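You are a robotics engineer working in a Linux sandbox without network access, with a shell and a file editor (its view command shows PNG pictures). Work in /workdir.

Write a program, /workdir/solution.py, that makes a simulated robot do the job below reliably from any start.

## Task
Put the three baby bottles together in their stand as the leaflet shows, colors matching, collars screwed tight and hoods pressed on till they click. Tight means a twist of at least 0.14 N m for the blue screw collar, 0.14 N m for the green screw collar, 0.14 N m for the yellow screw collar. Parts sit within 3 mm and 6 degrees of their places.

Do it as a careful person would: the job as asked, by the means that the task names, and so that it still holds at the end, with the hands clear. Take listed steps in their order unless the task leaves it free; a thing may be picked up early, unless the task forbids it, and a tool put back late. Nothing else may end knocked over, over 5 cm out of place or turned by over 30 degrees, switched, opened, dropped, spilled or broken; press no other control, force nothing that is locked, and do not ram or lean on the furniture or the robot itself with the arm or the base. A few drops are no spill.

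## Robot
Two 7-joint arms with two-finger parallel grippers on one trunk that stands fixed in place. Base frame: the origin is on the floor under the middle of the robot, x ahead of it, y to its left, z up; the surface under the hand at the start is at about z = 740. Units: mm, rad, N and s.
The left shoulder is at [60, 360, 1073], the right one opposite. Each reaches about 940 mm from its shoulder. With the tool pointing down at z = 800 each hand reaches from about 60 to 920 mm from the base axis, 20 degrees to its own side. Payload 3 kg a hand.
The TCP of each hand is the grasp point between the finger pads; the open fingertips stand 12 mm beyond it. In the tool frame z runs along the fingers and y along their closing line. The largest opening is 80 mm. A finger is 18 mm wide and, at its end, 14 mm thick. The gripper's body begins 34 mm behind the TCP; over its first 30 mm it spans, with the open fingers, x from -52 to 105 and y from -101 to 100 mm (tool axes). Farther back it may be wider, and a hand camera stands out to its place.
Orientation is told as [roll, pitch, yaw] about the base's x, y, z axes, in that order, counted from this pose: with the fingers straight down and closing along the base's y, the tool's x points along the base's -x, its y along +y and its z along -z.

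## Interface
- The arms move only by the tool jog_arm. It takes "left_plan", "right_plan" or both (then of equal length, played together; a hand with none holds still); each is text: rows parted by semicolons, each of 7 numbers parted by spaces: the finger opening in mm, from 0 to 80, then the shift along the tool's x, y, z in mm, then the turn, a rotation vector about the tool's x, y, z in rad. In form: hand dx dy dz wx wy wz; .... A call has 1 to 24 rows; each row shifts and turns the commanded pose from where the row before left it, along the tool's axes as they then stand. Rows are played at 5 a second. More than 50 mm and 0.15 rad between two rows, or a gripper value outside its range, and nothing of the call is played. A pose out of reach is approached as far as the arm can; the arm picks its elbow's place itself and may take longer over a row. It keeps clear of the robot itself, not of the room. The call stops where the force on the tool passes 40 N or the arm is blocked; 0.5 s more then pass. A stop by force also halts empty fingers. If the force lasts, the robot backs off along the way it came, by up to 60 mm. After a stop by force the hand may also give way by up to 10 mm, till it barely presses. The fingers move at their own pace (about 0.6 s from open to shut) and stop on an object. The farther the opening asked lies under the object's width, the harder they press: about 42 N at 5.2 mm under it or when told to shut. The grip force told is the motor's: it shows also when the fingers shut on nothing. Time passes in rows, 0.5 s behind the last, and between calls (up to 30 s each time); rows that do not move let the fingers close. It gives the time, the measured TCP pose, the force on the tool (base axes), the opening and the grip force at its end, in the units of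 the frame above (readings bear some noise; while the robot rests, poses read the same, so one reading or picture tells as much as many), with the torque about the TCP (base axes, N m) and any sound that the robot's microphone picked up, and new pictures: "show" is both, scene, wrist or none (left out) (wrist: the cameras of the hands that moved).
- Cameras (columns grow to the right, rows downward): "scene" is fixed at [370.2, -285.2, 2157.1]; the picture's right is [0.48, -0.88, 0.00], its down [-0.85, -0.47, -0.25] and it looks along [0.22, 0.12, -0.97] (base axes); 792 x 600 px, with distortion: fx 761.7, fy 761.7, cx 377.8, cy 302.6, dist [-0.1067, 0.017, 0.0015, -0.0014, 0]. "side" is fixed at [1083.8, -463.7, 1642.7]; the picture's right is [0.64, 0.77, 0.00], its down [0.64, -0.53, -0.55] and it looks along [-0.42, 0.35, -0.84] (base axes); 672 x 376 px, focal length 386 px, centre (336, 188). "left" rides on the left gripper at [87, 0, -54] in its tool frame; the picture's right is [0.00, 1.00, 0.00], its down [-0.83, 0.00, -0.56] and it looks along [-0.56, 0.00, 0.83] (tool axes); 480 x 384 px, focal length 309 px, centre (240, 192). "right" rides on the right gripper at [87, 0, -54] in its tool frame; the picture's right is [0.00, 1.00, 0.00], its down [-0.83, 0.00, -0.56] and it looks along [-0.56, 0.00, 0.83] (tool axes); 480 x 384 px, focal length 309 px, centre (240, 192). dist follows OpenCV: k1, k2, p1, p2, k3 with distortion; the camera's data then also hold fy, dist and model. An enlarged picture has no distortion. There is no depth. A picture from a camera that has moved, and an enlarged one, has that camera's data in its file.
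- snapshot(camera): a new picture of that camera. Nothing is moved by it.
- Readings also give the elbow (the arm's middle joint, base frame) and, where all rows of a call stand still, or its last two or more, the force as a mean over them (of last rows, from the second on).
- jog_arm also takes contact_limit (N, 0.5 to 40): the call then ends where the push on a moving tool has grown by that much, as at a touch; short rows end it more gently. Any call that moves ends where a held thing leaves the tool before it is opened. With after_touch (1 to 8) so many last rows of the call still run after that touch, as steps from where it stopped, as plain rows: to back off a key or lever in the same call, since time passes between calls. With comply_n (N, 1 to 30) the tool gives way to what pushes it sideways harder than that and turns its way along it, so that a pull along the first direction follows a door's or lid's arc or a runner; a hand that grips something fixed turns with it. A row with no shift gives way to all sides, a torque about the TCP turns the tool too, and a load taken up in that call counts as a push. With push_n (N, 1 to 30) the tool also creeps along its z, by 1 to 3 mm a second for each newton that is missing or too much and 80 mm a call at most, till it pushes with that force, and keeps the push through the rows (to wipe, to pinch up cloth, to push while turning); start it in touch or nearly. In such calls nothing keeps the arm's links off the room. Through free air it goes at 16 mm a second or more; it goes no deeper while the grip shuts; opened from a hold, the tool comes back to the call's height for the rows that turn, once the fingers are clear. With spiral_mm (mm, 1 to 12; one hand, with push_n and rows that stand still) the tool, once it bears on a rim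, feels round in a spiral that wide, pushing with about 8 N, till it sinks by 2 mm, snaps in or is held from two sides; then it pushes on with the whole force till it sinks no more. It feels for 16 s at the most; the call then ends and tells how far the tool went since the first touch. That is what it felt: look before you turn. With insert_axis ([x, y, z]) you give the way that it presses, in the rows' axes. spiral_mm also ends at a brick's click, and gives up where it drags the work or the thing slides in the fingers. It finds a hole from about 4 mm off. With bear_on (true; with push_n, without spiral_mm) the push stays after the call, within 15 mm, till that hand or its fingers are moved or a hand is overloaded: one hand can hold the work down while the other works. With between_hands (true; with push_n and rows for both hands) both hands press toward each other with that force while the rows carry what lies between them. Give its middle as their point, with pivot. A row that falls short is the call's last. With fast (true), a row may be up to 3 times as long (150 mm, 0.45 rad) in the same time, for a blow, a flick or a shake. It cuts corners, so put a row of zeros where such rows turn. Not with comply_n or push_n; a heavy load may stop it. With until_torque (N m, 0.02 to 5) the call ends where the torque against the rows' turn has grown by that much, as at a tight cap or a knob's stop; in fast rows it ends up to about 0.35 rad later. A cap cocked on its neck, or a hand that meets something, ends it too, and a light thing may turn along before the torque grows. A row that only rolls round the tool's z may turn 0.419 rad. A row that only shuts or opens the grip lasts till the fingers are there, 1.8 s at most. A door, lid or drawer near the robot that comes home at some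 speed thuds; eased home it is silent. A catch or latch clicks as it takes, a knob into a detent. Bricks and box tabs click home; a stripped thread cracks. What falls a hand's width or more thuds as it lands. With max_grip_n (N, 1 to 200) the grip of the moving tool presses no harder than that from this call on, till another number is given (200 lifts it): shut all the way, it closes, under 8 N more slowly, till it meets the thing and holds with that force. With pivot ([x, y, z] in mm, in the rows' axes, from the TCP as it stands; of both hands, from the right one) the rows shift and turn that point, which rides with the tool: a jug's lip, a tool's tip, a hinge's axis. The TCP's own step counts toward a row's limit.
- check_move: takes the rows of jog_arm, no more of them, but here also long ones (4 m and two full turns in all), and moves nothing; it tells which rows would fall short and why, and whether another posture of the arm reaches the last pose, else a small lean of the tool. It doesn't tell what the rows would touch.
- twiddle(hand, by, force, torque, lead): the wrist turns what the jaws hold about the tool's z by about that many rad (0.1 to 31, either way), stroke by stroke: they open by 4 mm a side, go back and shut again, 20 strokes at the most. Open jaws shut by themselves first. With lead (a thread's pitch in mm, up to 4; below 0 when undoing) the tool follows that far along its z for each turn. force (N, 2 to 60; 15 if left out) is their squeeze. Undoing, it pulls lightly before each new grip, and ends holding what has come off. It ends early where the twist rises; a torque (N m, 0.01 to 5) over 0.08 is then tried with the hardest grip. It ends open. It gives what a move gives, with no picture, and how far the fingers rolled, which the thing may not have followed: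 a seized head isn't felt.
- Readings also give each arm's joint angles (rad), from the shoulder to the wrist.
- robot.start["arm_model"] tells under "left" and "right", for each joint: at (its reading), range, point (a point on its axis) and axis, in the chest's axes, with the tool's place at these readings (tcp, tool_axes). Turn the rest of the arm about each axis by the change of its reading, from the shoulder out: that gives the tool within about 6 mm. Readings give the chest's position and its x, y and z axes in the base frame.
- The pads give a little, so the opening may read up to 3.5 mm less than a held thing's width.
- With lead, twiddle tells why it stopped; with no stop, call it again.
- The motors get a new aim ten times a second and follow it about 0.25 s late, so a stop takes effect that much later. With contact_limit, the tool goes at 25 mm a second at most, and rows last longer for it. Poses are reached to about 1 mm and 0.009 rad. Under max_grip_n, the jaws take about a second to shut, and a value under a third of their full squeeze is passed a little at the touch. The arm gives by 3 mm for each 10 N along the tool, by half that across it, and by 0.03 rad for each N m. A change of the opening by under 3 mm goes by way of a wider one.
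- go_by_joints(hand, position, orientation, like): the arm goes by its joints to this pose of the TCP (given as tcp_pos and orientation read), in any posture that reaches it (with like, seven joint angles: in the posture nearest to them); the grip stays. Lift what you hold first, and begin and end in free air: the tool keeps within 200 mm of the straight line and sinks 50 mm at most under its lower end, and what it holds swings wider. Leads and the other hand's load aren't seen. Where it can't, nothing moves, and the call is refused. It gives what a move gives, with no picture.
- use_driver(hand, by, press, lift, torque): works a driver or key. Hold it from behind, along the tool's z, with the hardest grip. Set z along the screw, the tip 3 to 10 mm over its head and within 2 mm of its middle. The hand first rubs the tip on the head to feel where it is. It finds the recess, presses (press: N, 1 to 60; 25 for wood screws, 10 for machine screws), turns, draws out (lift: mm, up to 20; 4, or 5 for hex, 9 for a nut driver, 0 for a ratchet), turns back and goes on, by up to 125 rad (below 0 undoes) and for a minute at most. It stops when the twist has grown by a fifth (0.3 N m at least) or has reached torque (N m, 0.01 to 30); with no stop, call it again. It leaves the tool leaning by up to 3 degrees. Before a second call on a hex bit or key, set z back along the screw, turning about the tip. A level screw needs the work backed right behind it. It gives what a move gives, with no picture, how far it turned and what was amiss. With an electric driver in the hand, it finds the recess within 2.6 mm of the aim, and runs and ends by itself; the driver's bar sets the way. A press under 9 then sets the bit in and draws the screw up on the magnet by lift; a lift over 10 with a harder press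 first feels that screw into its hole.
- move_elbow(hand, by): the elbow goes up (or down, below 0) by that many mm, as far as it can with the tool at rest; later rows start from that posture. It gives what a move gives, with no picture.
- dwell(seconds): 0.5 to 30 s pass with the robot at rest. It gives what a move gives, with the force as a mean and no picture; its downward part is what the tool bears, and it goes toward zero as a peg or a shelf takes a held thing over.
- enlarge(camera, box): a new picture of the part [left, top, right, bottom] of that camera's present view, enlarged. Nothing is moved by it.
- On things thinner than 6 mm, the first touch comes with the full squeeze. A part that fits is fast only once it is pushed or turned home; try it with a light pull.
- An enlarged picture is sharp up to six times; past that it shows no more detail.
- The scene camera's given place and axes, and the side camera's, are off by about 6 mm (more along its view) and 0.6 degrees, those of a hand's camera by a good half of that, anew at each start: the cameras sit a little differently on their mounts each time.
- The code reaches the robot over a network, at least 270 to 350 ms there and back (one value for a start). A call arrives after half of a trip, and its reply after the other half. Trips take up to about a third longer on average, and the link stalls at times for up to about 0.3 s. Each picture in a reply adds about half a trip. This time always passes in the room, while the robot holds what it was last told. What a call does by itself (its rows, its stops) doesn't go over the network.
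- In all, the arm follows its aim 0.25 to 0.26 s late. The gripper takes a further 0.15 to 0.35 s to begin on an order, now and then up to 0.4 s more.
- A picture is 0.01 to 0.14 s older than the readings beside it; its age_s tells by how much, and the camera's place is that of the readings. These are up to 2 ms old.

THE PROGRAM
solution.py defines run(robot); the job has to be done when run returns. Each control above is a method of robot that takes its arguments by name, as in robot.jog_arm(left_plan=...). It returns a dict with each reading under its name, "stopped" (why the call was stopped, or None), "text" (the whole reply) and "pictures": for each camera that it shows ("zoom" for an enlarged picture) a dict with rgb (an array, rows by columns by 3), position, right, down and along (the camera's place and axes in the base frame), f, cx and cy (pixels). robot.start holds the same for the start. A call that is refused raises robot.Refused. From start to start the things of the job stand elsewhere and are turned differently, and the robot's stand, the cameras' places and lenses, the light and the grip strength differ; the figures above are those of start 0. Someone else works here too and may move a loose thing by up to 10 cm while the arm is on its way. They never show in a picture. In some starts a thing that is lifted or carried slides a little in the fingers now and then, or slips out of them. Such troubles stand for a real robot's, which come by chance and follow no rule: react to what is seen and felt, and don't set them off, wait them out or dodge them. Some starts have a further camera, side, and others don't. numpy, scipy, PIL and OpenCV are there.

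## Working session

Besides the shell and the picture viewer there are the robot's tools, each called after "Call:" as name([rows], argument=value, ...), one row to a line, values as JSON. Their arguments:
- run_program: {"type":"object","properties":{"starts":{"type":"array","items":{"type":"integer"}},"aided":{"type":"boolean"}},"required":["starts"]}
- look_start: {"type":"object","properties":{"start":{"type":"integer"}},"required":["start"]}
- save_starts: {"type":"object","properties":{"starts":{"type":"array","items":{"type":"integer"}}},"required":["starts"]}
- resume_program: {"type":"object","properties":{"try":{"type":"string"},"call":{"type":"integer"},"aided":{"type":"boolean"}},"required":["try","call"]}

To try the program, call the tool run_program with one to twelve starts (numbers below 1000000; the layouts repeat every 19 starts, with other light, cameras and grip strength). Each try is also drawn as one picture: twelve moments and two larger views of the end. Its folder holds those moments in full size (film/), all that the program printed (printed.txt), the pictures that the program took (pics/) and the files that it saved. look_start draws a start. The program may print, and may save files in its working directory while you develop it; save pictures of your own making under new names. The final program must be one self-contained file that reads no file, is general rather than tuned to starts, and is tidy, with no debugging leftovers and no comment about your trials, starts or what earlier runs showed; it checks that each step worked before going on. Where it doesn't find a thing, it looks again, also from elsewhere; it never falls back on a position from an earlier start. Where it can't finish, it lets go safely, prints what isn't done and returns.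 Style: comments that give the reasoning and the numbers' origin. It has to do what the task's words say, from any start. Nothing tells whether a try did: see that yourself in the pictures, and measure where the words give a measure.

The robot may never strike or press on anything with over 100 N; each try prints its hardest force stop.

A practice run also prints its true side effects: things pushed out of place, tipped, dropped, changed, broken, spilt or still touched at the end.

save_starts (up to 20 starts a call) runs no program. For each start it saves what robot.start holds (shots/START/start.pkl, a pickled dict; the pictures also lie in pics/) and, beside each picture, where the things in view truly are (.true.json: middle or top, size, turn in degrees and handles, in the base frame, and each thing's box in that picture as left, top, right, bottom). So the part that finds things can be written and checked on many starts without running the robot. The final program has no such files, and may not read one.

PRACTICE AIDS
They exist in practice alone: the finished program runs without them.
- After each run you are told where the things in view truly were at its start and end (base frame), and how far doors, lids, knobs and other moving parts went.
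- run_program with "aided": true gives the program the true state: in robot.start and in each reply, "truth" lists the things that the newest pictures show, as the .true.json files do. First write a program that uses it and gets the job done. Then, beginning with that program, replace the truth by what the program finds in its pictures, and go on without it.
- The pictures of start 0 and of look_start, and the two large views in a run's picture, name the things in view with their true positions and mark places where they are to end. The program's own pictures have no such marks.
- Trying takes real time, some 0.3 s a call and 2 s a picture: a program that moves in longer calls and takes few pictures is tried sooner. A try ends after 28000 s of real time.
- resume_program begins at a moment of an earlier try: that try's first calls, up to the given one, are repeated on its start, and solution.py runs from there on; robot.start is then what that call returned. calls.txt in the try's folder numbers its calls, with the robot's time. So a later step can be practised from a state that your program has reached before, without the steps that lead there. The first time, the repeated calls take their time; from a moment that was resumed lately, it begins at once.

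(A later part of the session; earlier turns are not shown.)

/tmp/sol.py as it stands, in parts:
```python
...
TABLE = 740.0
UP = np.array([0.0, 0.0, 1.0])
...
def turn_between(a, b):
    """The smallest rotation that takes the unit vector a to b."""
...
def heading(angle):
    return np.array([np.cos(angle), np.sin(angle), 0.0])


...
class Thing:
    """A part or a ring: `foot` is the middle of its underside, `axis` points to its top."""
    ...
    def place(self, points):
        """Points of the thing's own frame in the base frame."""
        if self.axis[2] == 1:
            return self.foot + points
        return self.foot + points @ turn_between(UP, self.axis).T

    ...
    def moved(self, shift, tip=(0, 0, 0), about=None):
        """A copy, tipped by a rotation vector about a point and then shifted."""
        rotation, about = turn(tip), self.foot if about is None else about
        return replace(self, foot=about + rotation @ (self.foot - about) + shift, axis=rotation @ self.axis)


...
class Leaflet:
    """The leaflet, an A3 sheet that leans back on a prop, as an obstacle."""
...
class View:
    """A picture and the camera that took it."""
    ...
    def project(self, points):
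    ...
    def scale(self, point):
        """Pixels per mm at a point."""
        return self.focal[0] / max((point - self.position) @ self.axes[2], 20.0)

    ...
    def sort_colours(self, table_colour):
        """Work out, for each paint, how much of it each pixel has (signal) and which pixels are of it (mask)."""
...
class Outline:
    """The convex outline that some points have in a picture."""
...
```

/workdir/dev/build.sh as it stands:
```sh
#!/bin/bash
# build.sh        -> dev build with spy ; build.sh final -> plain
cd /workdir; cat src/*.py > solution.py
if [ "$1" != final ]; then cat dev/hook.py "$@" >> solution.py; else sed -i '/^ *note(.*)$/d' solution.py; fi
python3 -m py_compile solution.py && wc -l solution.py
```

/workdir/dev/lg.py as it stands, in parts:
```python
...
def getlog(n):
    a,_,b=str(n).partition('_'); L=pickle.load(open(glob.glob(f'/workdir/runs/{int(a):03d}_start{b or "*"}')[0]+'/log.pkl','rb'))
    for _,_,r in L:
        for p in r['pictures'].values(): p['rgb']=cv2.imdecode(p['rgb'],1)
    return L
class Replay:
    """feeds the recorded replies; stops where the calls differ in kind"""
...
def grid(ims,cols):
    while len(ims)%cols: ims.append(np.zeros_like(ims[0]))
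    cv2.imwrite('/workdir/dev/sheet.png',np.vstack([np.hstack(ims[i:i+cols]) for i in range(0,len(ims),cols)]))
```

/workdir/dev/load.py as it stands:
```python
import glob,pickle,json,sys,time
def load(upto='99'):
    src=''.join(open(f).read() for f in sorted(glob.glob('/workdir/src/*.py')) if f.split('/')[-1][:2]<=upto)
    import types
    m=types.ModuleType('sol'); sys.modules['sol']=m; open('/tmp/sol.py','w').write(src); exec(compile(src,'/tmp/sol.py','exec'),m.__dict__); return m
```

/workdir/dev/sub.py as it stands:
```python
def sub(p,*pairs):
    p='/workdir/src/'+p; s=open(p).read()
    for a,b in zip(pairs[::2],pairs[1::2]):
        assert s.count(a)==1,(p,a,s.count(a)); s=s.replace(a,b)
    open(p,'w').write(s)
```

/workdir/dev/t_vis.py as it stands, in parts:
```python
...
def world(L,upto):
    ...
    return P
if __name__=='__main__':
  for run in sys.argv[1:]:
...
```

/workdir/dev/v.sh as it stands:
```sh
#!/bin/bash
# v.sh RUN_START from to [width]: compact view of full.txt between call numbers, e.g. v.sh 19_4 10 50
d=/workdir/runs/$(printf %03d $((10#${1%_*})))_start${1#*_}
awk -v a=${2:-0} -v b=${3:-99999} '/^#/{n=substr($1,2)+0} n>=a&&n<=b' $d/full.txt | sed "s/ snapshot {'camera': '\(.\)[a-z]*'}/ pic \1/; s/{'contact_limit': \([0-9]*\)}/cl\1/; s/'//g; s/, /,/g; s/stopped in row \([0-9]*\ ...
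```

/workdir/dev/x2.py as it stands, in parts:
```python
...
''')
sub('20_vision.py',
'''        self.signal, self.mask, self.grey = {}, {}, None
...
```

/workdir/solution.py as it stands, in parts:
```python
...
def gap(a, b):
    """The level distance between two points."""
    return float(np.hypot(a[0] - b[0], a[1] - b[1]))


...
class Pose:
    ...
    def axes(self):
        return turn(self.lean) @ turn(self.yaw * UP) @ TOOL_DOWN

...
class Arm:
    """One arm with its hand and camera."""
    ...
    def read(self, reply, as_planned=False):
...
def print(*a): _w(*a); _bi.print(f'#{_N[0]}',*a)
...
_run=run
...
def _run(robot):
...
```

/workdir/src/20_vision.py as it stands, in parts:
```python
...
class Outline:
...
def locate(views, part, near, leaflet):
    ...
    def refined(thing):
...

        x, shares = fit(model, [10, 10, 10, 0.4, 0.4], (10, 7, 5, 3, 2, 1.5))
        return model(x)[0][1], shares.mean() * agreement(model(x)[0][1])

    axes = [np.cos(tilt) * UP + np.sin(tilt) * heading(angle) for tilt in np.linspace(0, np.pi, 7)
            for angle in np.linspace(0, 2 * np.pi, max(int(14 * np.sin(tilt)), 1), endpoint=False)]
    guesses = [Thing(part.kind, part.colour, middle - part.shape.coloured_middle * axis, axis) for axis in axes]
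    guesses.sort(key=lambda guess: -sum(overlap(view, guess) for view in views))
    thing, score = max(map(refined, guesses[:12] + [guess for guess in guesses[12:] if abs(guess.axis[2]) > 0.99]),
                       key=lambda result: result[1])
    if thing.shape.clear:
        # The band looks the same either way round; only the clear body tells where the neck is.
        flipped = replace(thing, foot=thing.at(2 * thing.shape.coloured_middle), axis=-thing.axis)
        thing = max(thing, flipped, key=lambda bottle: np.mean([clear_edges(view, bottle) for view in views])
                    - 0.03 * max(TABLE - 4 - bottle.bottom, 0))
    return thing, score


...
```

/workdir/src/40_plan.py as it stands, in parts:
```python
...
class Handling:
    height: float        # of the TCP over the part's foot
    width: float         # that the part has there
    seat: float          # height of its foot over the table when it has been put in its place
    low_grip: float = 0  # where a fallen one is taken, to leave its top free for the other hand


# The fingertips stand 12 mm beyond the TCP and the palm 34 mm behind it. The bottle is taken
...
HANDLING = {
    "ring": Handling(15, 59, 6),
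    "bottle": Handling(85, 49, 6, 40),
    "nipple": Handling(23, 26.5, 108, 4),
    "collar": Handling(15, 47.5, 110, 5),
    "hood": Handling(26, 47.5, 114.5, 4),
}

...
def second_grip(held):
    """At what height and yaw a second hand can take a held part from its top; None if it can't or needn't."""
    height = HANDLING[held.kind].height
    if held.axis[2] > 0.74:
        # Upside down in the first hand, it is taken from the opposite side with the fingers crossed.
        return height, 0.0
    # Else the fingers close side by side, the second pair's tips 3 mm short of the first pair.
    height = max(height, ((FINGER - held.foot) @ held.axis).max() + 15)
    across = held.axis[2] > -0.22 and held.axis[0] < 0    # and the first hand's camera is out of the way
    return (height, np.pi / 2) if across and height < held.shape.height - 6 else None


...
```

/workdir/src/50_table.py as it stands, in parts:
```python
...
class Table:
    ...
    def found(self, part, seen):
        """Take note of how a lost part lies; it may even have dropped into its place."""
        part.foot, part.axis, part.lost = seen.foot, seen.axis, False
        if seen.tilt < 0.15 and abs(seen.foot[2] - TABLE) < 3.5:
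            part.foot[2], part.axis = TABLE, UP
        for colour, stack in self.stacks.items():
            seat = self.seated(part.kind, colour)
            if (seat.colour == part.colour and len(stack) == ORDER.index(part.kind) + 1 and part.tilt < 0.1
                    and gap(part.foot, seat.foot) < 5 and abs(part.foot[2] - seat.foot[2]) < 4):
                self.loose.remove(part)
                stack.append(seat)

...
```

View /workdir/runs/020_start3/film.png

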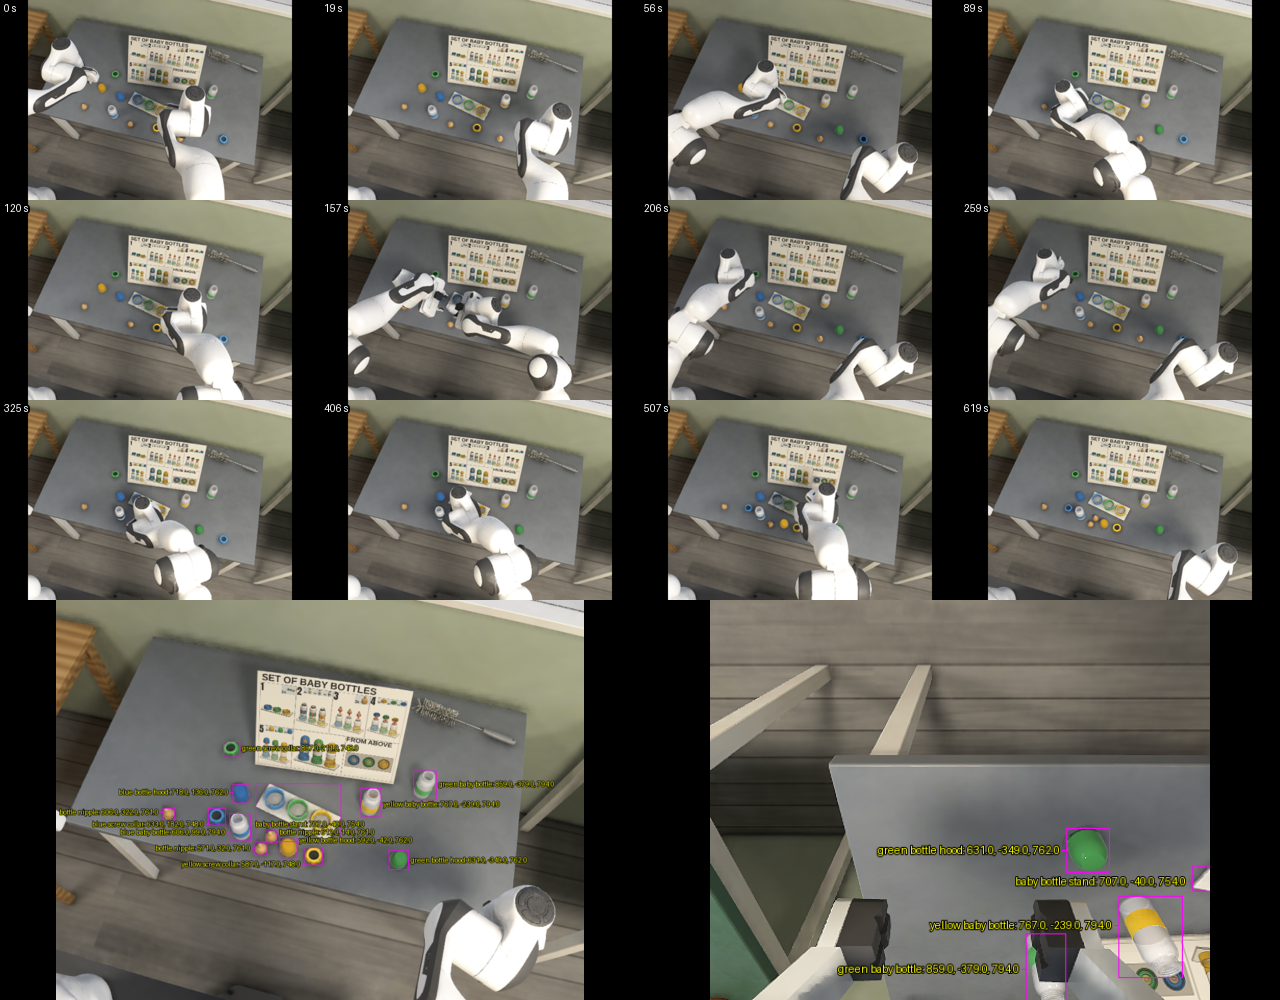

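```bash
cd /workdir/dev; ./v.sh 20_3 214 236 190 | cut -c1-200; echo; ./v.sh 20_7 115 132 190 | cut -c1-220; echo; ./v.sh 20_13 31 35 230;  ./v.sh 20_13 43 76 190 | cut -c1-200 | grep -v approach; ./v.sh 20_13 198 202 250
```

```text
#214 pic r
 locate nipple [ 643. -225. 760.] [ 644.6 -221.7 752.1] [-0.79 0.54 -0.3 ] 0.89
 CHORE stand up the nipple
 fallen grip right Pose(position=array([ 657.90926114,-230.91012381, 757.28572739]),yaw=np.float64(2.3433433980333214),lean=array([0.,0.,0.])) 7.097864146532624 True
#215 move/go r n=11 p=[658.5,-227.6,828.8] o=[0.002,0.003,2.346] F=[0.0,-0.1,0.8] Tz=-0.03 w=55.7
#216 pic r
#217 feel/approach r n=8 cl4 p=[659.1,-234.1,775.9] o=[0.002,0.003,2.346] F=[-0.5,-0.3,-0.2] Tz=0.0 w=55.7
#218 feel/approach r n=3 cl4 p=[656.9,-231.0,772.1] o=[0.002,0.003,2.346] F=[0.5,-0.3,0.5] Tz=0.04 w=55.7
#219 feel/approach r n=7 cl4 p=[657.5,-230.7,757.3] o=[0.002,0.003,2.346] F=[0.4,-0.2,0.6] Tz=-0.04 w=55.7
#220 grip/close_on r n=1 {g: 25} p=[657.5,-230.7,757.3] o=[0.002,0.003,2.346] F=[0.5,-0.3,0.1] Tz=-0.01 w=32.0 | nipple [645,-221,753] t111
#221 move/pick r n=3 p=[658.2,-230.0,773.7] o=[0.002,0.003,2.346] F=[-0.3,-0.3,0.2] Tz=-0.02 w=32.0 | nipple [645,-221,769] t111
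#222 move/go r n=21 p=[620.4,2.8,910.1] o=[-0.002,0.003,1.576] F=[-0.4,-0.6,-0.6] Tz=-0.02 w=32.0 | nipple [618,18,906] t111
#223 move/hand_over r n=9 p=[621.3,1.5,910.7] o=[0.0,-0.939,1.571] F=[-0.4,-0.2,0.4] Tz=-0.02 w=32.0 | nipple [619,14,921] t58
#224 pic r
 grip [-2.05,0.23,-1.07,-0.0,0.04] [0.86]
 grip [1.79] [0.85]
#225 move/hand_over l n=16 p=[621.1,145.2,1014.5] o=[-0.003,0.0,-1.573] F=[-0.6,-0.4,0.6] Tz=0.02 w=40.3
#226 move/hand_over l n=11 p=[623.9,72.3,960.9] o=[0.003,-0.942,-1.578] F=[0.2,0.9,-0.6] Tz=-0.01 w=40.3
#227 feel/approach l n=4 cl4 p=[619.8,56.2,953.6] o=[0.003,-0.942,-1.578] F=[0.0,-0.4,-1.1] Tz=-0.01 w=40.3
#228 feel/approach l n=3 cl4 p=[620.5,50.3,947.2] o=[0.003,-0.942,-1.578] F=[0.2,0.9,-0.6] Tz=-0.01 w=40.3
#229 feel/approach l n=13 cl4 p=[620.0,24.7,929.2] o=[0.003,-0.942,-1.578] F=[-0.3,-0.7,-0.2] Tz=0.0 w=40.3
#230 grip/hand_over l n=1 {g: 25} p=[620.3,26.3,930.1] o=[0.007,-0.942,-1.578] F=[-0.4,3.1,2.8] Tz=0.16 w=17.2 | nipple [620,13,919] t58
#231 grip/release r n=1 {g: 200} p=[621.6,2.1,910.5] o=[0.005,-0.937,1.569] F=[0.2,-0.2,0.0] Tz=0.02 w=46.0 [heard: thud] STOP r1 held thing left the tool
EVENT [620,13,919,58] -> nipple [611,14,761] t1 | nipple [611,14,761] t1
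#232 move/hand_over r n=6 p=[624.1,-118.6,999.6] o=[0.005,-0.937,1.569] F=[-0.1,0.5,0.2] Tz=-0.01 w=46.0
#233 move/hand_over r n=9 p=[622.8,-118.7,1000.0] o=[-0.002,-0.003,1.572] F=[0.1,0.3,0.9] Tz=-0.01 w=46.0
#234 move/hand_over l n=9 p=[619.9,23.8,929.7] o=[-0.002,-0.003,-1.576] F=[0.6,0.4,0.6] Tz=0.03 w=0.0
stand up the nipple : the nipple slipped in the left hand
#235 dwell {seconds: 1}
#236 grip/release l n=1 {g: 200} p=[619.9,23.8,929.6] o=[-0.002,-0.003,-1.576] F=[0.1,0.3,-0.4] Tz=-0.02 w=14.2

#115 pic r
 locate yellow bottle [ 729. -356. 760.] [ 701.2 -348.3 765.4] [-0.48 0.88 0.05] 0.77
 CHORE stand up the yellow bottle
 fallen grip right Pose(position=array([ 698.59454898,-343.56927394, 765.64866007]),yaw=np.float64(-1.0721625029763953),lean=array([-0.42155363,-0.22954856, 0. ])) 32.42534906903419 True
#116 move/go r n=24 p=[698.2,-343.3,836.6] o=[0.002,-0.483,-1.068] F=[0.7,0.0,0.6] Tz=0.03 w=63.0
#117 move/go r n=2 p=[698.3,-344.0,836.4] o=[0.0,-0.482,-1.068] F=[-0.9,0.0,-0.4] Tz=0.0 w=63.0
#118 move_elbow {hand: right,by: 39.14035652391681}
#119 pic r
#120 feel/approach r n=8 cl4 p=[698.5,-341.5,785.1] o=[0.0,-0.482,-1.068] F=[-0.2,0.1,0.5] Tz=-0.02 w=63.0
#121 feel/approach r n=9 cl4 p=[698.1,-343.1,766.3] o=[0.0,-0.482,-1.068] F=[0.1,-0.4,0.1] Tz=0.0 w=63.0
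#122 grip/close_on r n=1 {g: 25} p=[698.1,-343.0,766.5] o=[0.0,-0.482,-1.068] F=[0.6,-0.2,-0.4] Tz=-0.02 w=47.4
#123 move/pick r n=3 p=[698.2,-342.3,781.3] o=[0.0,-0.482,-1.068] F=[-0.3,-0.8,-0.6] Tz=-0.01 w=47.4 | yellow bottle [703,-350,779] t91
#124 move/go r n=24 p=[732.0,-391.7,816.5] o=[-0.006,0.75,0.885] F=[0.5,0.5,-0.9] Tz=0.01 w=47.2 | yellow bottle [732,-391,807] t20
#125 move/go r n=5 p=[732.9,-390.6,874.0] o=[-0.005,0.749,0.888] F=[0.0,0.5,0.1] Tz=0.03 w=47.2 | yellow bottle [733,-390,865] t20
#126 pic r
 grip [0.0,0.0,0.0,0.0,0.0] [0.]
 grip [0.0] [0.]
#127 feel/approach r n=8 cl4 p=[730.5,-393.1,823.7] o=[-0.005,0.749,0.888] F=[0.2,0.9,-0.3] Tz=0.03 w=47.2 | yellow bottle [731,-392,814] t20
#128 feel/approach r n=3 cl4 p=[730.9,-392.3,817.6] o=[-0.005,0.749,0.888] F=[0.4,-0.6,-0.7] Tz=-0.01 w=47.2 | yellow bottle [731,-392,808] t20
#129 feel/approach r n=6 cl4 p=[732.4,-392.5,807.5] o=[-0.005,0.749,0.888] F=[-0.2,-0.4,0.4] Tz=0.0 w=47.2 STOP r5 force | yellow bottle [733,-392,798] t20
 put 4.2 0.28
#130 grip/release r n=1 {g: 200} p=[732.4,-392.4,807.5] o=[-0.005,0.749,0.888] F=[0.5,1.0,0.6] Tz=0.01 w=61.3 | yellow bottle [737,-387,798] t14
#131 move/let_go r n=6 p=[732.6,-392.8,877.0] o=[-0.005,0.749,0.887] F=[0.3,0.6,0.3] Tz=0.03 w=61.3
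EVENT [737,-387,798,14] -> yellow bottle [745,-377,794] t0 | yellow bottle [745,-377,794] t0
#132 pic r

#31 grip/close_on l n=1 {g: 25} p=[788.8,82.3,763.6] o=[0.003,0.002,-0.396] F=[-0.6,-0.4,0.7] Tz=-0.02 w=25.7
#32 pic l
 held [-0.1 0.7 23.6] [ 0.3 -1. 0. ] 0.77
#33 move/pick l n=3 p=[788.9,82.0,778.4] o=[0.003,0.002,-0.396] F=[-0.1,1.0,0.4] Tz=-0.01 w=25.7 | nipple [788,82,776] t0
#34 move/go l n=19 p=[637.3,166.0,800.3] o=[0.002,0.003,-1.873] F=[-0.3,0.0,-0.2] Tz=0.01 w=0.2 STOP r19 held thing left the tool
EVENT [788,82,776,0] -> nipple [682,179,752] t109 | nipple [682,179,752] t109
exp the nipple slipped in the left hand
#35 dwell {seconds: 1}
#43 move/go l n=11 p=[615.7,197.0,930.4] o=[0.004,0.002,-0.29] F=[-0.6,-0.2,-0.2] Tz=-0.02 w=80.0
#44 pic l
#45 move/go l n=11 p=[637.8,125.8,930.6] o=[-0.004,0.002,0.911] F=[0.0,-0.3,0.5] Tz=0.0 w=80.0
#46 pic l
 locate nipple [677. 177. 760.] [682.1 179.5 750.9] [-0.18 0.78 -0.6 ] 0.54
 CHORE stand up the nipple
 fallen grip left Pose(position=array([685.21294198,166.16919722,760.99074411]),yaw=np.float64(1.6024422778011636),lean=array([0.1499249,0.0047461,0. ])) 8.65151537105265 True
#47 move/go l n=11 p=[684.5,165.6,830.7] o=[0.0,-0.145,1.604] F=[-0.1,-0.1,0.6] Tz=0.0 w=55.9
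#48 pic l
#51 grip/close_on l n=1 {g: 25} p=[686.9,165.8,762.0] o=[0.0,-0.145,1.604] F=[0.4,0.0,-0.7] Tz=0.02 w=31.1
#52 move/pick l n=3 p=[686.4,166.4,777.4] o=[0.0,-0.145,1.604] F=[-0.6,-0.3,-0.3] Tz=0.04 w=31.1 | nipple [681,179,767] t108
#53 move/go l n=24 p=[634.1,34.3,824.5] o=[0.018,0.024,-0.93] F=[-0.3,0.5,0.2] Tz=-0.04 w=31.1 | nipple [645,28,812] t117
#54 move/go l n=11 p=[621.5,-3.1,891.0] o=[0.0,-0.002,-1.567] F=[0.6,0.4,0.3] Tz=0.02 w=31.1 | nipple [626,-15,879] t116
#55 move/hand_over l n=11 p=[619.9,-0.3,890.8] o=[-0.004,-1.178,-1.569] F=[0.3,-0.7,1.3] Tz=-0.01 w=31.1 | nipple [624,-16,897] t53
#56 pic l
 grip [0.6,0.28,2.75,-0.0,-0.06] [0.71]
 grip [-2.94] [0.6]
#57 move/hand_over r n=16 p=[621.0,-168.0,952.1] o=[0.004,0.0,1.569] F=[0.3,0.4,0.5] Tz=0.0 w=40.0
#58 move/hand_over r n=13 p=[618.3,-85.2,919.3] o=[0.007,-1.182,1.562] F=[-0.9,-0.8,0.2] Tz=-0.01 w=40.0
#61 grip/hand_over r n=1 {g: 25} p=[622.5,-28.1,897.7] o=[0.011,-1.181,1.559] F=[2.2,-1.2,-0.5] Tz=0.03 w=24.6
#62 grip/release l n=1 {g: 200} p=[620.2,-1.0,890.6] o=[0.0,-1.178,-1.565] F=[0.5,0.0,0.9] Tz=-0.01 w=45.2
#63 move/hand_over l n=6 p=[617.8,141.6,947.8] o=[0.0,-1.178,-1.565] F=[0.9,0.3,-0.5] Tz=-0.01 w=45.2
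#64 move/hand_over l n=11 p=[620.2,138.2,947.8] o=[0.0,0.0,-1.571] F=[0.2,-0.2,-0.6] Tz=-0.02 w=45.2
#65 move/hand_over r n=11 p=[622.0,-28.9,898.1] o=[0.001,0.0,1.569] F=[-0.3,-0.2,0.8] Tz=-0.03 w=24.5 | nipple [623,-25,886] t26
#66 move/park l n=16 p=[419.8,518.1,1031.0] o=[-0.004,0.0,0.004] F=[1.1,-1.1,0.2] Tz=0.02 w=45.2
#67 move/go r n=13 p=[591.9,-28.3,840.8] o=[0.003,0.012,0.595] F=[-0.2,0.0,-0.6] Tz=0.0 w=24.5 | nipple [596,-27,829] t26
#68 pic r
 grip [-1.2,0.37,-0.9,-0.01,-0.0] [0.42]
 grip [2.07] [0.35]
 put 5.0 0.01
#72 grip/release r n=1 {g: 200} p=[592.0,-27.7,775.8] o=[0.003,0.012,0.595] F=[0.1,0.1,-0.5] Tz=0.04 w=38.1 | nipple [586,-24,761] t0
#73 move/let_go r n=6 p=[592.2,-26.8,847.0] o=[0.003,0.012,0.595] F=[-0.1,0.6,-0.8] Tz=0.01 w=38.1
#74 pic r
#75 move/go r n=10 p=[479.0,-96.5,1029.9] o=[-0.002,0.002,0.562] F=[0.2,-0.3,0.4] Tz=0.0 w=79.2
#76 pic r
 stand {blue: np.float64(0.95),green: np.float64(1.0),yellow: np.float64(0.92)} [-0.4 -0.5] -0.002
#198 grip/close_on l n=1 {g: 25} p=[598.5,263.7,824.9] o=[-0.002,-0.002,-0.211] F=[-0.1,-0.6,0.9] Tz=0.0 w=48.5
#199 pic l
 held [ 0.4 0.9 84.9] [ 0.5 -0.1 0. ] 1.0
#200 move/pick l n=3 p=[598.7,263.4,840.5] o=[-0.002,-0.002,-0.211] F=[0.6,0.3,-1.0] Tz=-0.01 w=48.5 | blue bottle [597,264,810] t0
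#201 move/go l n=24 p=[650.1,235.9,881.0] o=[0.0,-0.002,-0.955] F=[0.9,-0.1,-0.7] Tz=-0.04 w=9.5 STOP r11 held thing left the tool
EVENT [597,264,810,0] -> blue bottle [632,246,794] t0 | blue bottle [632,246,794] t0
exp the blue bottle slipped in the left hand
#202 dwell {seconds: 1}
```

```bash
cd /workdir/dev; cat > cap.py <<'EOF'
# replay logged runs with the code they ran, capturing the arguments of locate / check_grip
from lg import *
import types, os, builtins
def replay(run, hook):
    a,_,b=run.partition('_'); d=f'/workdir/runs/{int(a):03d}_start{b}'
    src=open(f'/workdir/dev/builds/{int(a):03d}.py').read()
    os.chdir('/tmp'); m=types.ModuleType('sol'); sys.modules['sol']=m; exec(compile(src,'sol','exec'),m.__dict__)
    m.note=lambda *a:None; m.print=lambda *a:None
    L=getlog(run); R=Replay(L); hook(m,R,L)
    try: m._run(R)
    except Replay.End as e: print('ended at',e,'of',len(L))
if __name__=='__main__':
    import t_vis
    for run in sys.argv[1:]:
        out=[]
        def hook(m,R,L):
            loc=m.locate
            def locate(views,part,near,leaflet):
                W=t_vis.world(L,R.n); name=[n for n in W if part.kind in n.split()[-1] and part.colour in n]
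                tr=W[name[0]] if name else min(W['nips'],key=lambda t:m.gap(t['centre'],near))
                res=loc(views,part,near,leaflet)
                out.append(dict(views=[dict(rgb=np.uint8(v.rgb),position=v.position,right=v.axes[0],down=v.axes[1],along=v.axes[2],f=v.focal[0],cx=v.centre[0],cy=v.centre[1],known=[(t.kind,t.colour,t.foot.copy(),t.axis.copy()) for t in v.known],tc=np.median((cv2.GaussianBlur(v.rgb,(0,0),.7).mean(2)/np.maximum(v.grey,1e-3))),tcol=TC[0]) for v in views],kind=part.kind,colour=part.colour,near=near,leaflet=leaflet and (leaflet.middle,leaflet.facing),truth=tr,n=R.n,run=run))
                return res
            m.locate=locate
            look=m.Arm.look
            def lk(a): v=look(a); TC[0]=a.table_colour; return v
            m.Arm.look=lk
        TC=[None]
        replay(run,hook); pickle.dump(out,open(f'/workdir/dev/loc_{run}.pkl','wb')); print(run,len(out))
EOF
mkdir -p builds; cp ../solution.py builds/020.py; (python3 cap.py 20_3 20_4 &) ; python3 cap.py 20_7 20_13; sleep 10; ls loc_*
```

```text
20_3 5
20_4 4
20_7 5
20_13 5
loc_20_13.pkl
loc_20_3.pkl
loc_20_4.pkl
loc_20_7.pkl
```

```bash
cd /workdir/dev; cat > t_loc.py <<'EOF'
from lg import *
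S=load(); S.note=lambda *a:None
def cases(pat='*'):
    for f in sorted(glob.glob(f'/workdir/dev/loc_{pat}.pkl')):
        for c in pickle.load(open(f,'rb')):
            V=[]
            for p in c['views']:
                v=S.View(p); v.sort_colours(p['tcol']); v.known=[S.Thing(*k) for k in p['known']]; V.append(v)
            yield c,V
def draw(v,seen,size=240):
    c=v.project(seen.middle); r=70*v.scale(seen.middle)*(1.1 if seen.kind=='bottle' else .55); k=size/2/r; lo=c-r
    im=cv2.warpAffine(np.uint8(np.clip(v.rgb[...,::-1]*1.2,0,255)),np.array([[k,0,-k*lo[0]],[0,k,-k*lo[1]]]),(size,size),flags=cv2.INTER_CUBIC)
    for piece in seen.shape.clear+seen.shape.pieces:
        cv2.polylines(im,[np.int32((S.Outline(piece,v.project(seen.place(piece))).pixels-lo)*k)],True,(0,0,255),1)
    return im
if __name__=='__main__':
    ims=[]
    for c,V in cases(*sys.argv[1:2]):
        t0=time.time(); seen,score=S.locate(V,S.Thing(c['kind'],c['colour'],c['near']),c['near'],c['leaflet'] and S.Leaflet(*c['leaflet']))
        e=seen.middle-c['truth']['centre']; dt=np.degrees(seen.tilt)-c['truth']['tilt']
        print(c['run'],c['n'],seen,'err',e.round(1),'tilt',c['truth']['tilt'],f'{dt:+.0f} score {score:.2f} {time.time()-t0:.1f}s')
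        if abs(dt)>4 or np.linalg.norm(e)>4 or score<.6: ims+=[draw(v,seen) for v in V]
    if ims: grid(ims,6 if len(ims)>3 else 3)
EOF
python3 t_loc.py
```

```text
20_13 46 nipple err [ 0.1  0.5 -1.1] tilt 109 +18 score 0.54 3.3s
20_13 82 nipple err [-0.7  0.4  0.4] tilt 0 +1 score 0.95 2.7s
20_13 105 yellow hood err [-0.1  1.1 -0.2] tilt 180 -0 score 0.77 2.8s
20_13 160 blue collar err [-0.   1.2  0.2] tilt 180 -2 score 0.81 2.6s
20_13 213 blue bottle err [0.1 0.7 2.1] tilt 0 +1 score 0.89 2.7s
20_3 51 blue bottle err [-1.2  2.3 -0.3] tilt 90 -2 score 0.86 2.5s
20_3 108 yellow hood err [ 0.8  0.4 -0. ] tilt 123 -0 score 0.90 2.8s
20_3 160 blue collar err [0.4 0.8 0.2] tilt 180 -0 score 0.86 2.6s
20_3 214 nipple err [-0.4  0.3  0.1] tilt 109 -1 score 0.89 2.9s
20_3 247 nipple err [0.3 0.2 1. ] tilt 0 +0 score 0.94 2.7s
20_4 47 green collar err [-0.4  0.7 -0.1] tilt 180 -0 score 0.88 3.0s
20_4 98 blue bottle err [-0.9  0.1  1.9] tilt 0 +0 score 0.91 2.0s
20_4 120 nipple err [ 0.3  0.2 -1.3] tilt 0 +0 score 0.96 2.5s
20_4 143 yellow hood err [-0.7  0.2 -0.2] tilt 105 -0 score 0.94 2.6s
20_7 63 green collar err [ 0.1 -0.1  0.3] tilt 180 -0 score 0.81 3.0s
20_7 115 yellow bottle err [-0.8  2.7  0.4] tilt 90 -3 score 0.77 2.6s
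20_7 140 yellow bottle err [0.1 0.6 1.9] tilt 0 +1 score 0.84 2.4s
20_7 162 blue hood err [ 0.  -0.3 -0.3] tilt 180 -2 score 0.78 2.5s
20_7 214 nipple err [-0.5 -0.2  0.1] tilt 109 -3 score 0.86 2.9s
```

View /workdir/dev/sheet.png

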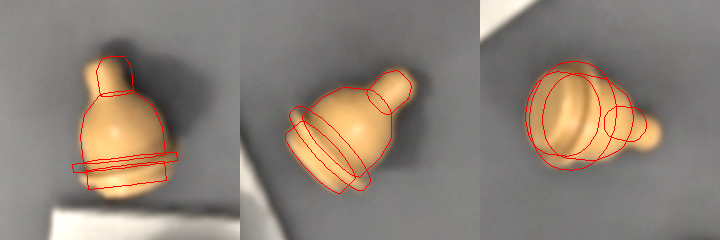

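```bash
cd /workdir/dev; python3 - <<'EOF'
from sub import sub
sub('20_vision.py','''    thing, score = max(map(refined, guesses[:12] + [guess for guess in guesses[12:] if abs(guess.axis[2]) > 0.99]),
                       key=lambda result: result[1])
''','''    best = max(map(refined, guesses[:12] + [guess for guess in guesses[12:] if abs(guess.axis[2]) > 0.99]),
               key=lambda result: result[1])
    # A fit can get stuck some 0.3 rad off, so the best one is tipped to all sides and tried again.
    tips = [turn_between(UP, best[0].axis) @ (0.3 * heading(angle)) for angle in np.arange(6) * np.pi / 3]
    thing, score = max([best] + [refined(best[0].moved(0, tip, middle)) for tip in tips], key=lambda result: result[1])
''')
sub('50_table.py','abs(seen.foot[2] - TABLE) < 3.5','abs(seen.foot[2] - TABLE) < 4')
sub('40_plan.py','''    height: float        # of the TCP over the part's foot
    width: float         # that the part has there
    seat: float          # height of its foot over the table when it has been put in its place
    low_grip: float = 0  # where a fallen one is taken, to leave its top free for the other hand
''','''    height: float            # of the TCP over the part's foot
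    width: float             # that the part has there
    seat: float              # height of its foot over the table when it has been put in its place
    low_grip: float = 0      # where a fallen one is taken, to leave its top free for the other hand
    high_grip: tuple = ()    # between which heights that hand finds straight sides
''','''    "bottle": Handling(85, 49, 6, 40),
    "nipple": Handling(23, 26.5, 108, 4),
    "collar": Handling(15, 47.5, 110, 5),
    "hood": Handling(26, 47.5, 114.5, 4),
''','''    "bottle": Handling(85, 49, 6, 40, (85, 92)),
    "nipple": Handling(23, 26.5, 108, 4, (42, 45)),
    "collar": Handling(15, 47.5, 110, 5, (15, 18)),
    "hood": Handling(26, 47.5, 114.5, 4, (26, 36)),
''','''    height = HANDLING[held.kind].height
    if held.axis[2] > 0.74:''','''    height, highest = HANDLING[held.kind].high_grip
    if held.axis[2] > 0.74:''',
'across and height < held.shape.height - 6','across and height <= highest')
EOF
python3 t_loc.py | awk '$NF' | cut -c1-100 | grep -E "nipple|bottle"; ./v.sh 20_3 108 140 190 | cut -c1-200 | grep -v approach | head -40
```

```text
20_13 46 nipple err [-0.8  0.9  0.4] tilt 109 -0 score 0.90 4.0s
20_13 82 nipple err [-0.7  0.4  0.5] tilt 0 +1 score 0.95 3.3s
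20_13 213 blue bottle err [0.1 0.7 2.1] tilt 0 +1 score 0.89 3.3s
20_3 51 blue bottle err [-1.2  2.3 -0.3] tilt 90 -2 score 0.86 3.3s
20_3 214 nipple err [-0.4  0.3  0.1] tilt 109 -1 score 0.89 2.7s
20_3 247 nipple err [0.3 0.2 1. ] tilt 0 +0 score 0.94 2.9s
20_4 98 blue bottle err [-0.9  0.1  1.9] tilt 0 +0 score 0.91 3.5s
20_4 120 nipple err [ 0.3  0.2 -1.3] tilt 0 +0 score 0.96 3.6s
20_7 115 yellow bottle err [-0.8  2.7  0.2] tilt 90 -3 score 0.77 4.0s
20_7 140 yellow bottle err [0.1 0.6 1.9] tilt 0 +1 score 0.84 3.9s
20_7 214 nipple err [-0.5 -0.2  0.1] tilt 109 -3 score 0.86 4.7s
#108 pic l
 locate yellow hood [744. 284. 760.] [738.8 287.4 764. ] [ 0.05 0.84 -0.54] 0.9
 CHORE stand up the yellow hood
 fallen grip left Pose(position=array([737.93835861,272.3136587 ,773.77319775]),yaw=np.float64(1.5107753423933534),lean=array([ 0.,-0., 0.])) 2.45910579467452 True
#109 move/go l n=8 p=[737.3,271.5,844.7] o=[0.002,-0.003,1.508] F=[-0.7,-0.1,0.7] Tz=0.02 w=62.7
#110 pic l
#113 feel/close_on l n=3 cl4 p=[739.0,271.7,775.0] o=[0.002,-0.003,1.508] F=[0.1,-0.4,-0.6] Tz=0.01 w=62.7
#114 grip/close_on l n=1 {g: 25} p=[739.1,271.6,775.2] o=[0.0,-0.003,1.508] F=[0.2,1.3,0.3] Tz=0.02 w=47.7 | yellow hood [741,288,764] t123
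#115 move/pick l n=3 p=[738.5,271.7,790.0] o=[0.0,-0.003,1.508] F=[-0.6,-0.7,-0.3] Tz=0.0 w=47.7 | yellow hood [740,288,779] t123
#116 move/go l n=24 p=[650.8,65.8,878.8] o=[0.002,0.005,-0.8] F=[-0.6,0.9,0.5] Tz=0.02 w=47.7 | yellow hood [662,54,867] t123
#117 move/go l n=12 p=[619.2,0.6,940.2] o=[-0.003,0.002,-1.574] F=[-0.6,-0.4,0.4] Tz=0.01 w=47.7 | yellow hood [619,-16,929] t123
#118 move/hand_over l n=10 p=[619.4,0.3,939.7] o=[-0.004,-1.068,-1.569] F=[-0.1,0.0,-0.4] Tz=-0.02 w=47.7 | yellow hood [619,-18,949] t62
#119 pic l
 grip [-2.13,0.28,0.81,-0.0,-0.01] [1.]
 grip [1.17] [1.]
#120 move/hand_over r n=16 p=[620.1,-159.9,1022.0] o=[0.0,-0.002,1.569] F=[0.1,-0.5,0.0] Tz=-0.04 w=61.3
#121 move/hand_over r n=12 p=[619.1,-81.9,979.1] o=[0.002,-1.082,1.569] F=[0.8,0.2,-0.7] Tz=-0.01 w=61.3
#125 grip/hand_over r n=1 {g: 25} p=[619.9,-23.6,952.4] o=[-0.004,-1.082,1.574] F=[-3.2,-0.2,-0.2] Tz=0.0 w=47.2
#126 grip/release l n=1 {g: 200} p=[619.1,-0.1,939.9] o=[0.002,-1.073,-1.578] F=[0.8,0.0,1.1] Tz=0.01 w=61.3 | yellow hood [621,-18,949] t61
#127 move/hand_over l n=6 p=[620.1,130.5,1012.0] o=[0.002,-1.072,-1.578] F=[-0.3,-0.4,0.7] Tz=-0.01 w=61.3
#128 move/hand_over l n=10 p=[619.1,131.7,1011.7] o=[-0.005,0.0,-1.572] F=[0.1,0.4,0.0] Tz=0.01 w=61.3
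#129 move/hand_over r n=10 p=[619.9,-25.2,953.8] o=[-0.004,-0.004,1.567] F=[0.0,-0.7,-0.7] Tz=-0.01 w=47.2 | yellow hood [620,-26,947] t1
#130 move/park l n=16 p=[420.7,519.5,1030.7] o=[0.002,-0.002,-0.002] F=[0.0,0.1,0.4] Tz=0.01 w=61.3
#131 move/go r n=13 p=[595.0,-44.2,837.9] o=[0.001,-0.005,0.869] F=[0.8,-0.2,0.2] Tz=0.02 w=47.2 | yellow hood [595,-44,831] t1
#132 pic r
 grip [-1.52,0.1,1.64,0.0,0.02] [0.73]
 grip [0.09] [0.66]
#135 feel/lower r n=21 cl3 p=[592.0,-41.6,770.0] o=[0.002,-0.006,0.871] F=[-0.2,-0.1,-0.5] Tz=0.01 w=47.2 STOP r5 force | yellow hood [592,-42,762] t1
 put 0.8 0.01
#136 grip/release r n=1 {g: 200} p=[592.0,-41.6,770.0] o=[0.002,-0.006,0.871] F=[0.3,0.0,0.2] Tz=0.04 w=60.9
#137 move/let_go r n=6 p=[592.7,-43.1,839.7] o=[0.002,-0.006,0.871] F=[-0.4,-0.5,-0.1] Tz=-0.02 w=60.9
#138 pic r
#139 move/go r n=14 p=[612.5,-490.5,825.8] o=[-0.005,0.0,-0.192] F=[-0.1,-0.5,-0.1] Tz=0.0 w=60.9
#140 pic r
```

```bash
cd /workdir/dev; ./build.sh; cp ../solution.py builds/021.py
```

```text
1993 solution.py
```

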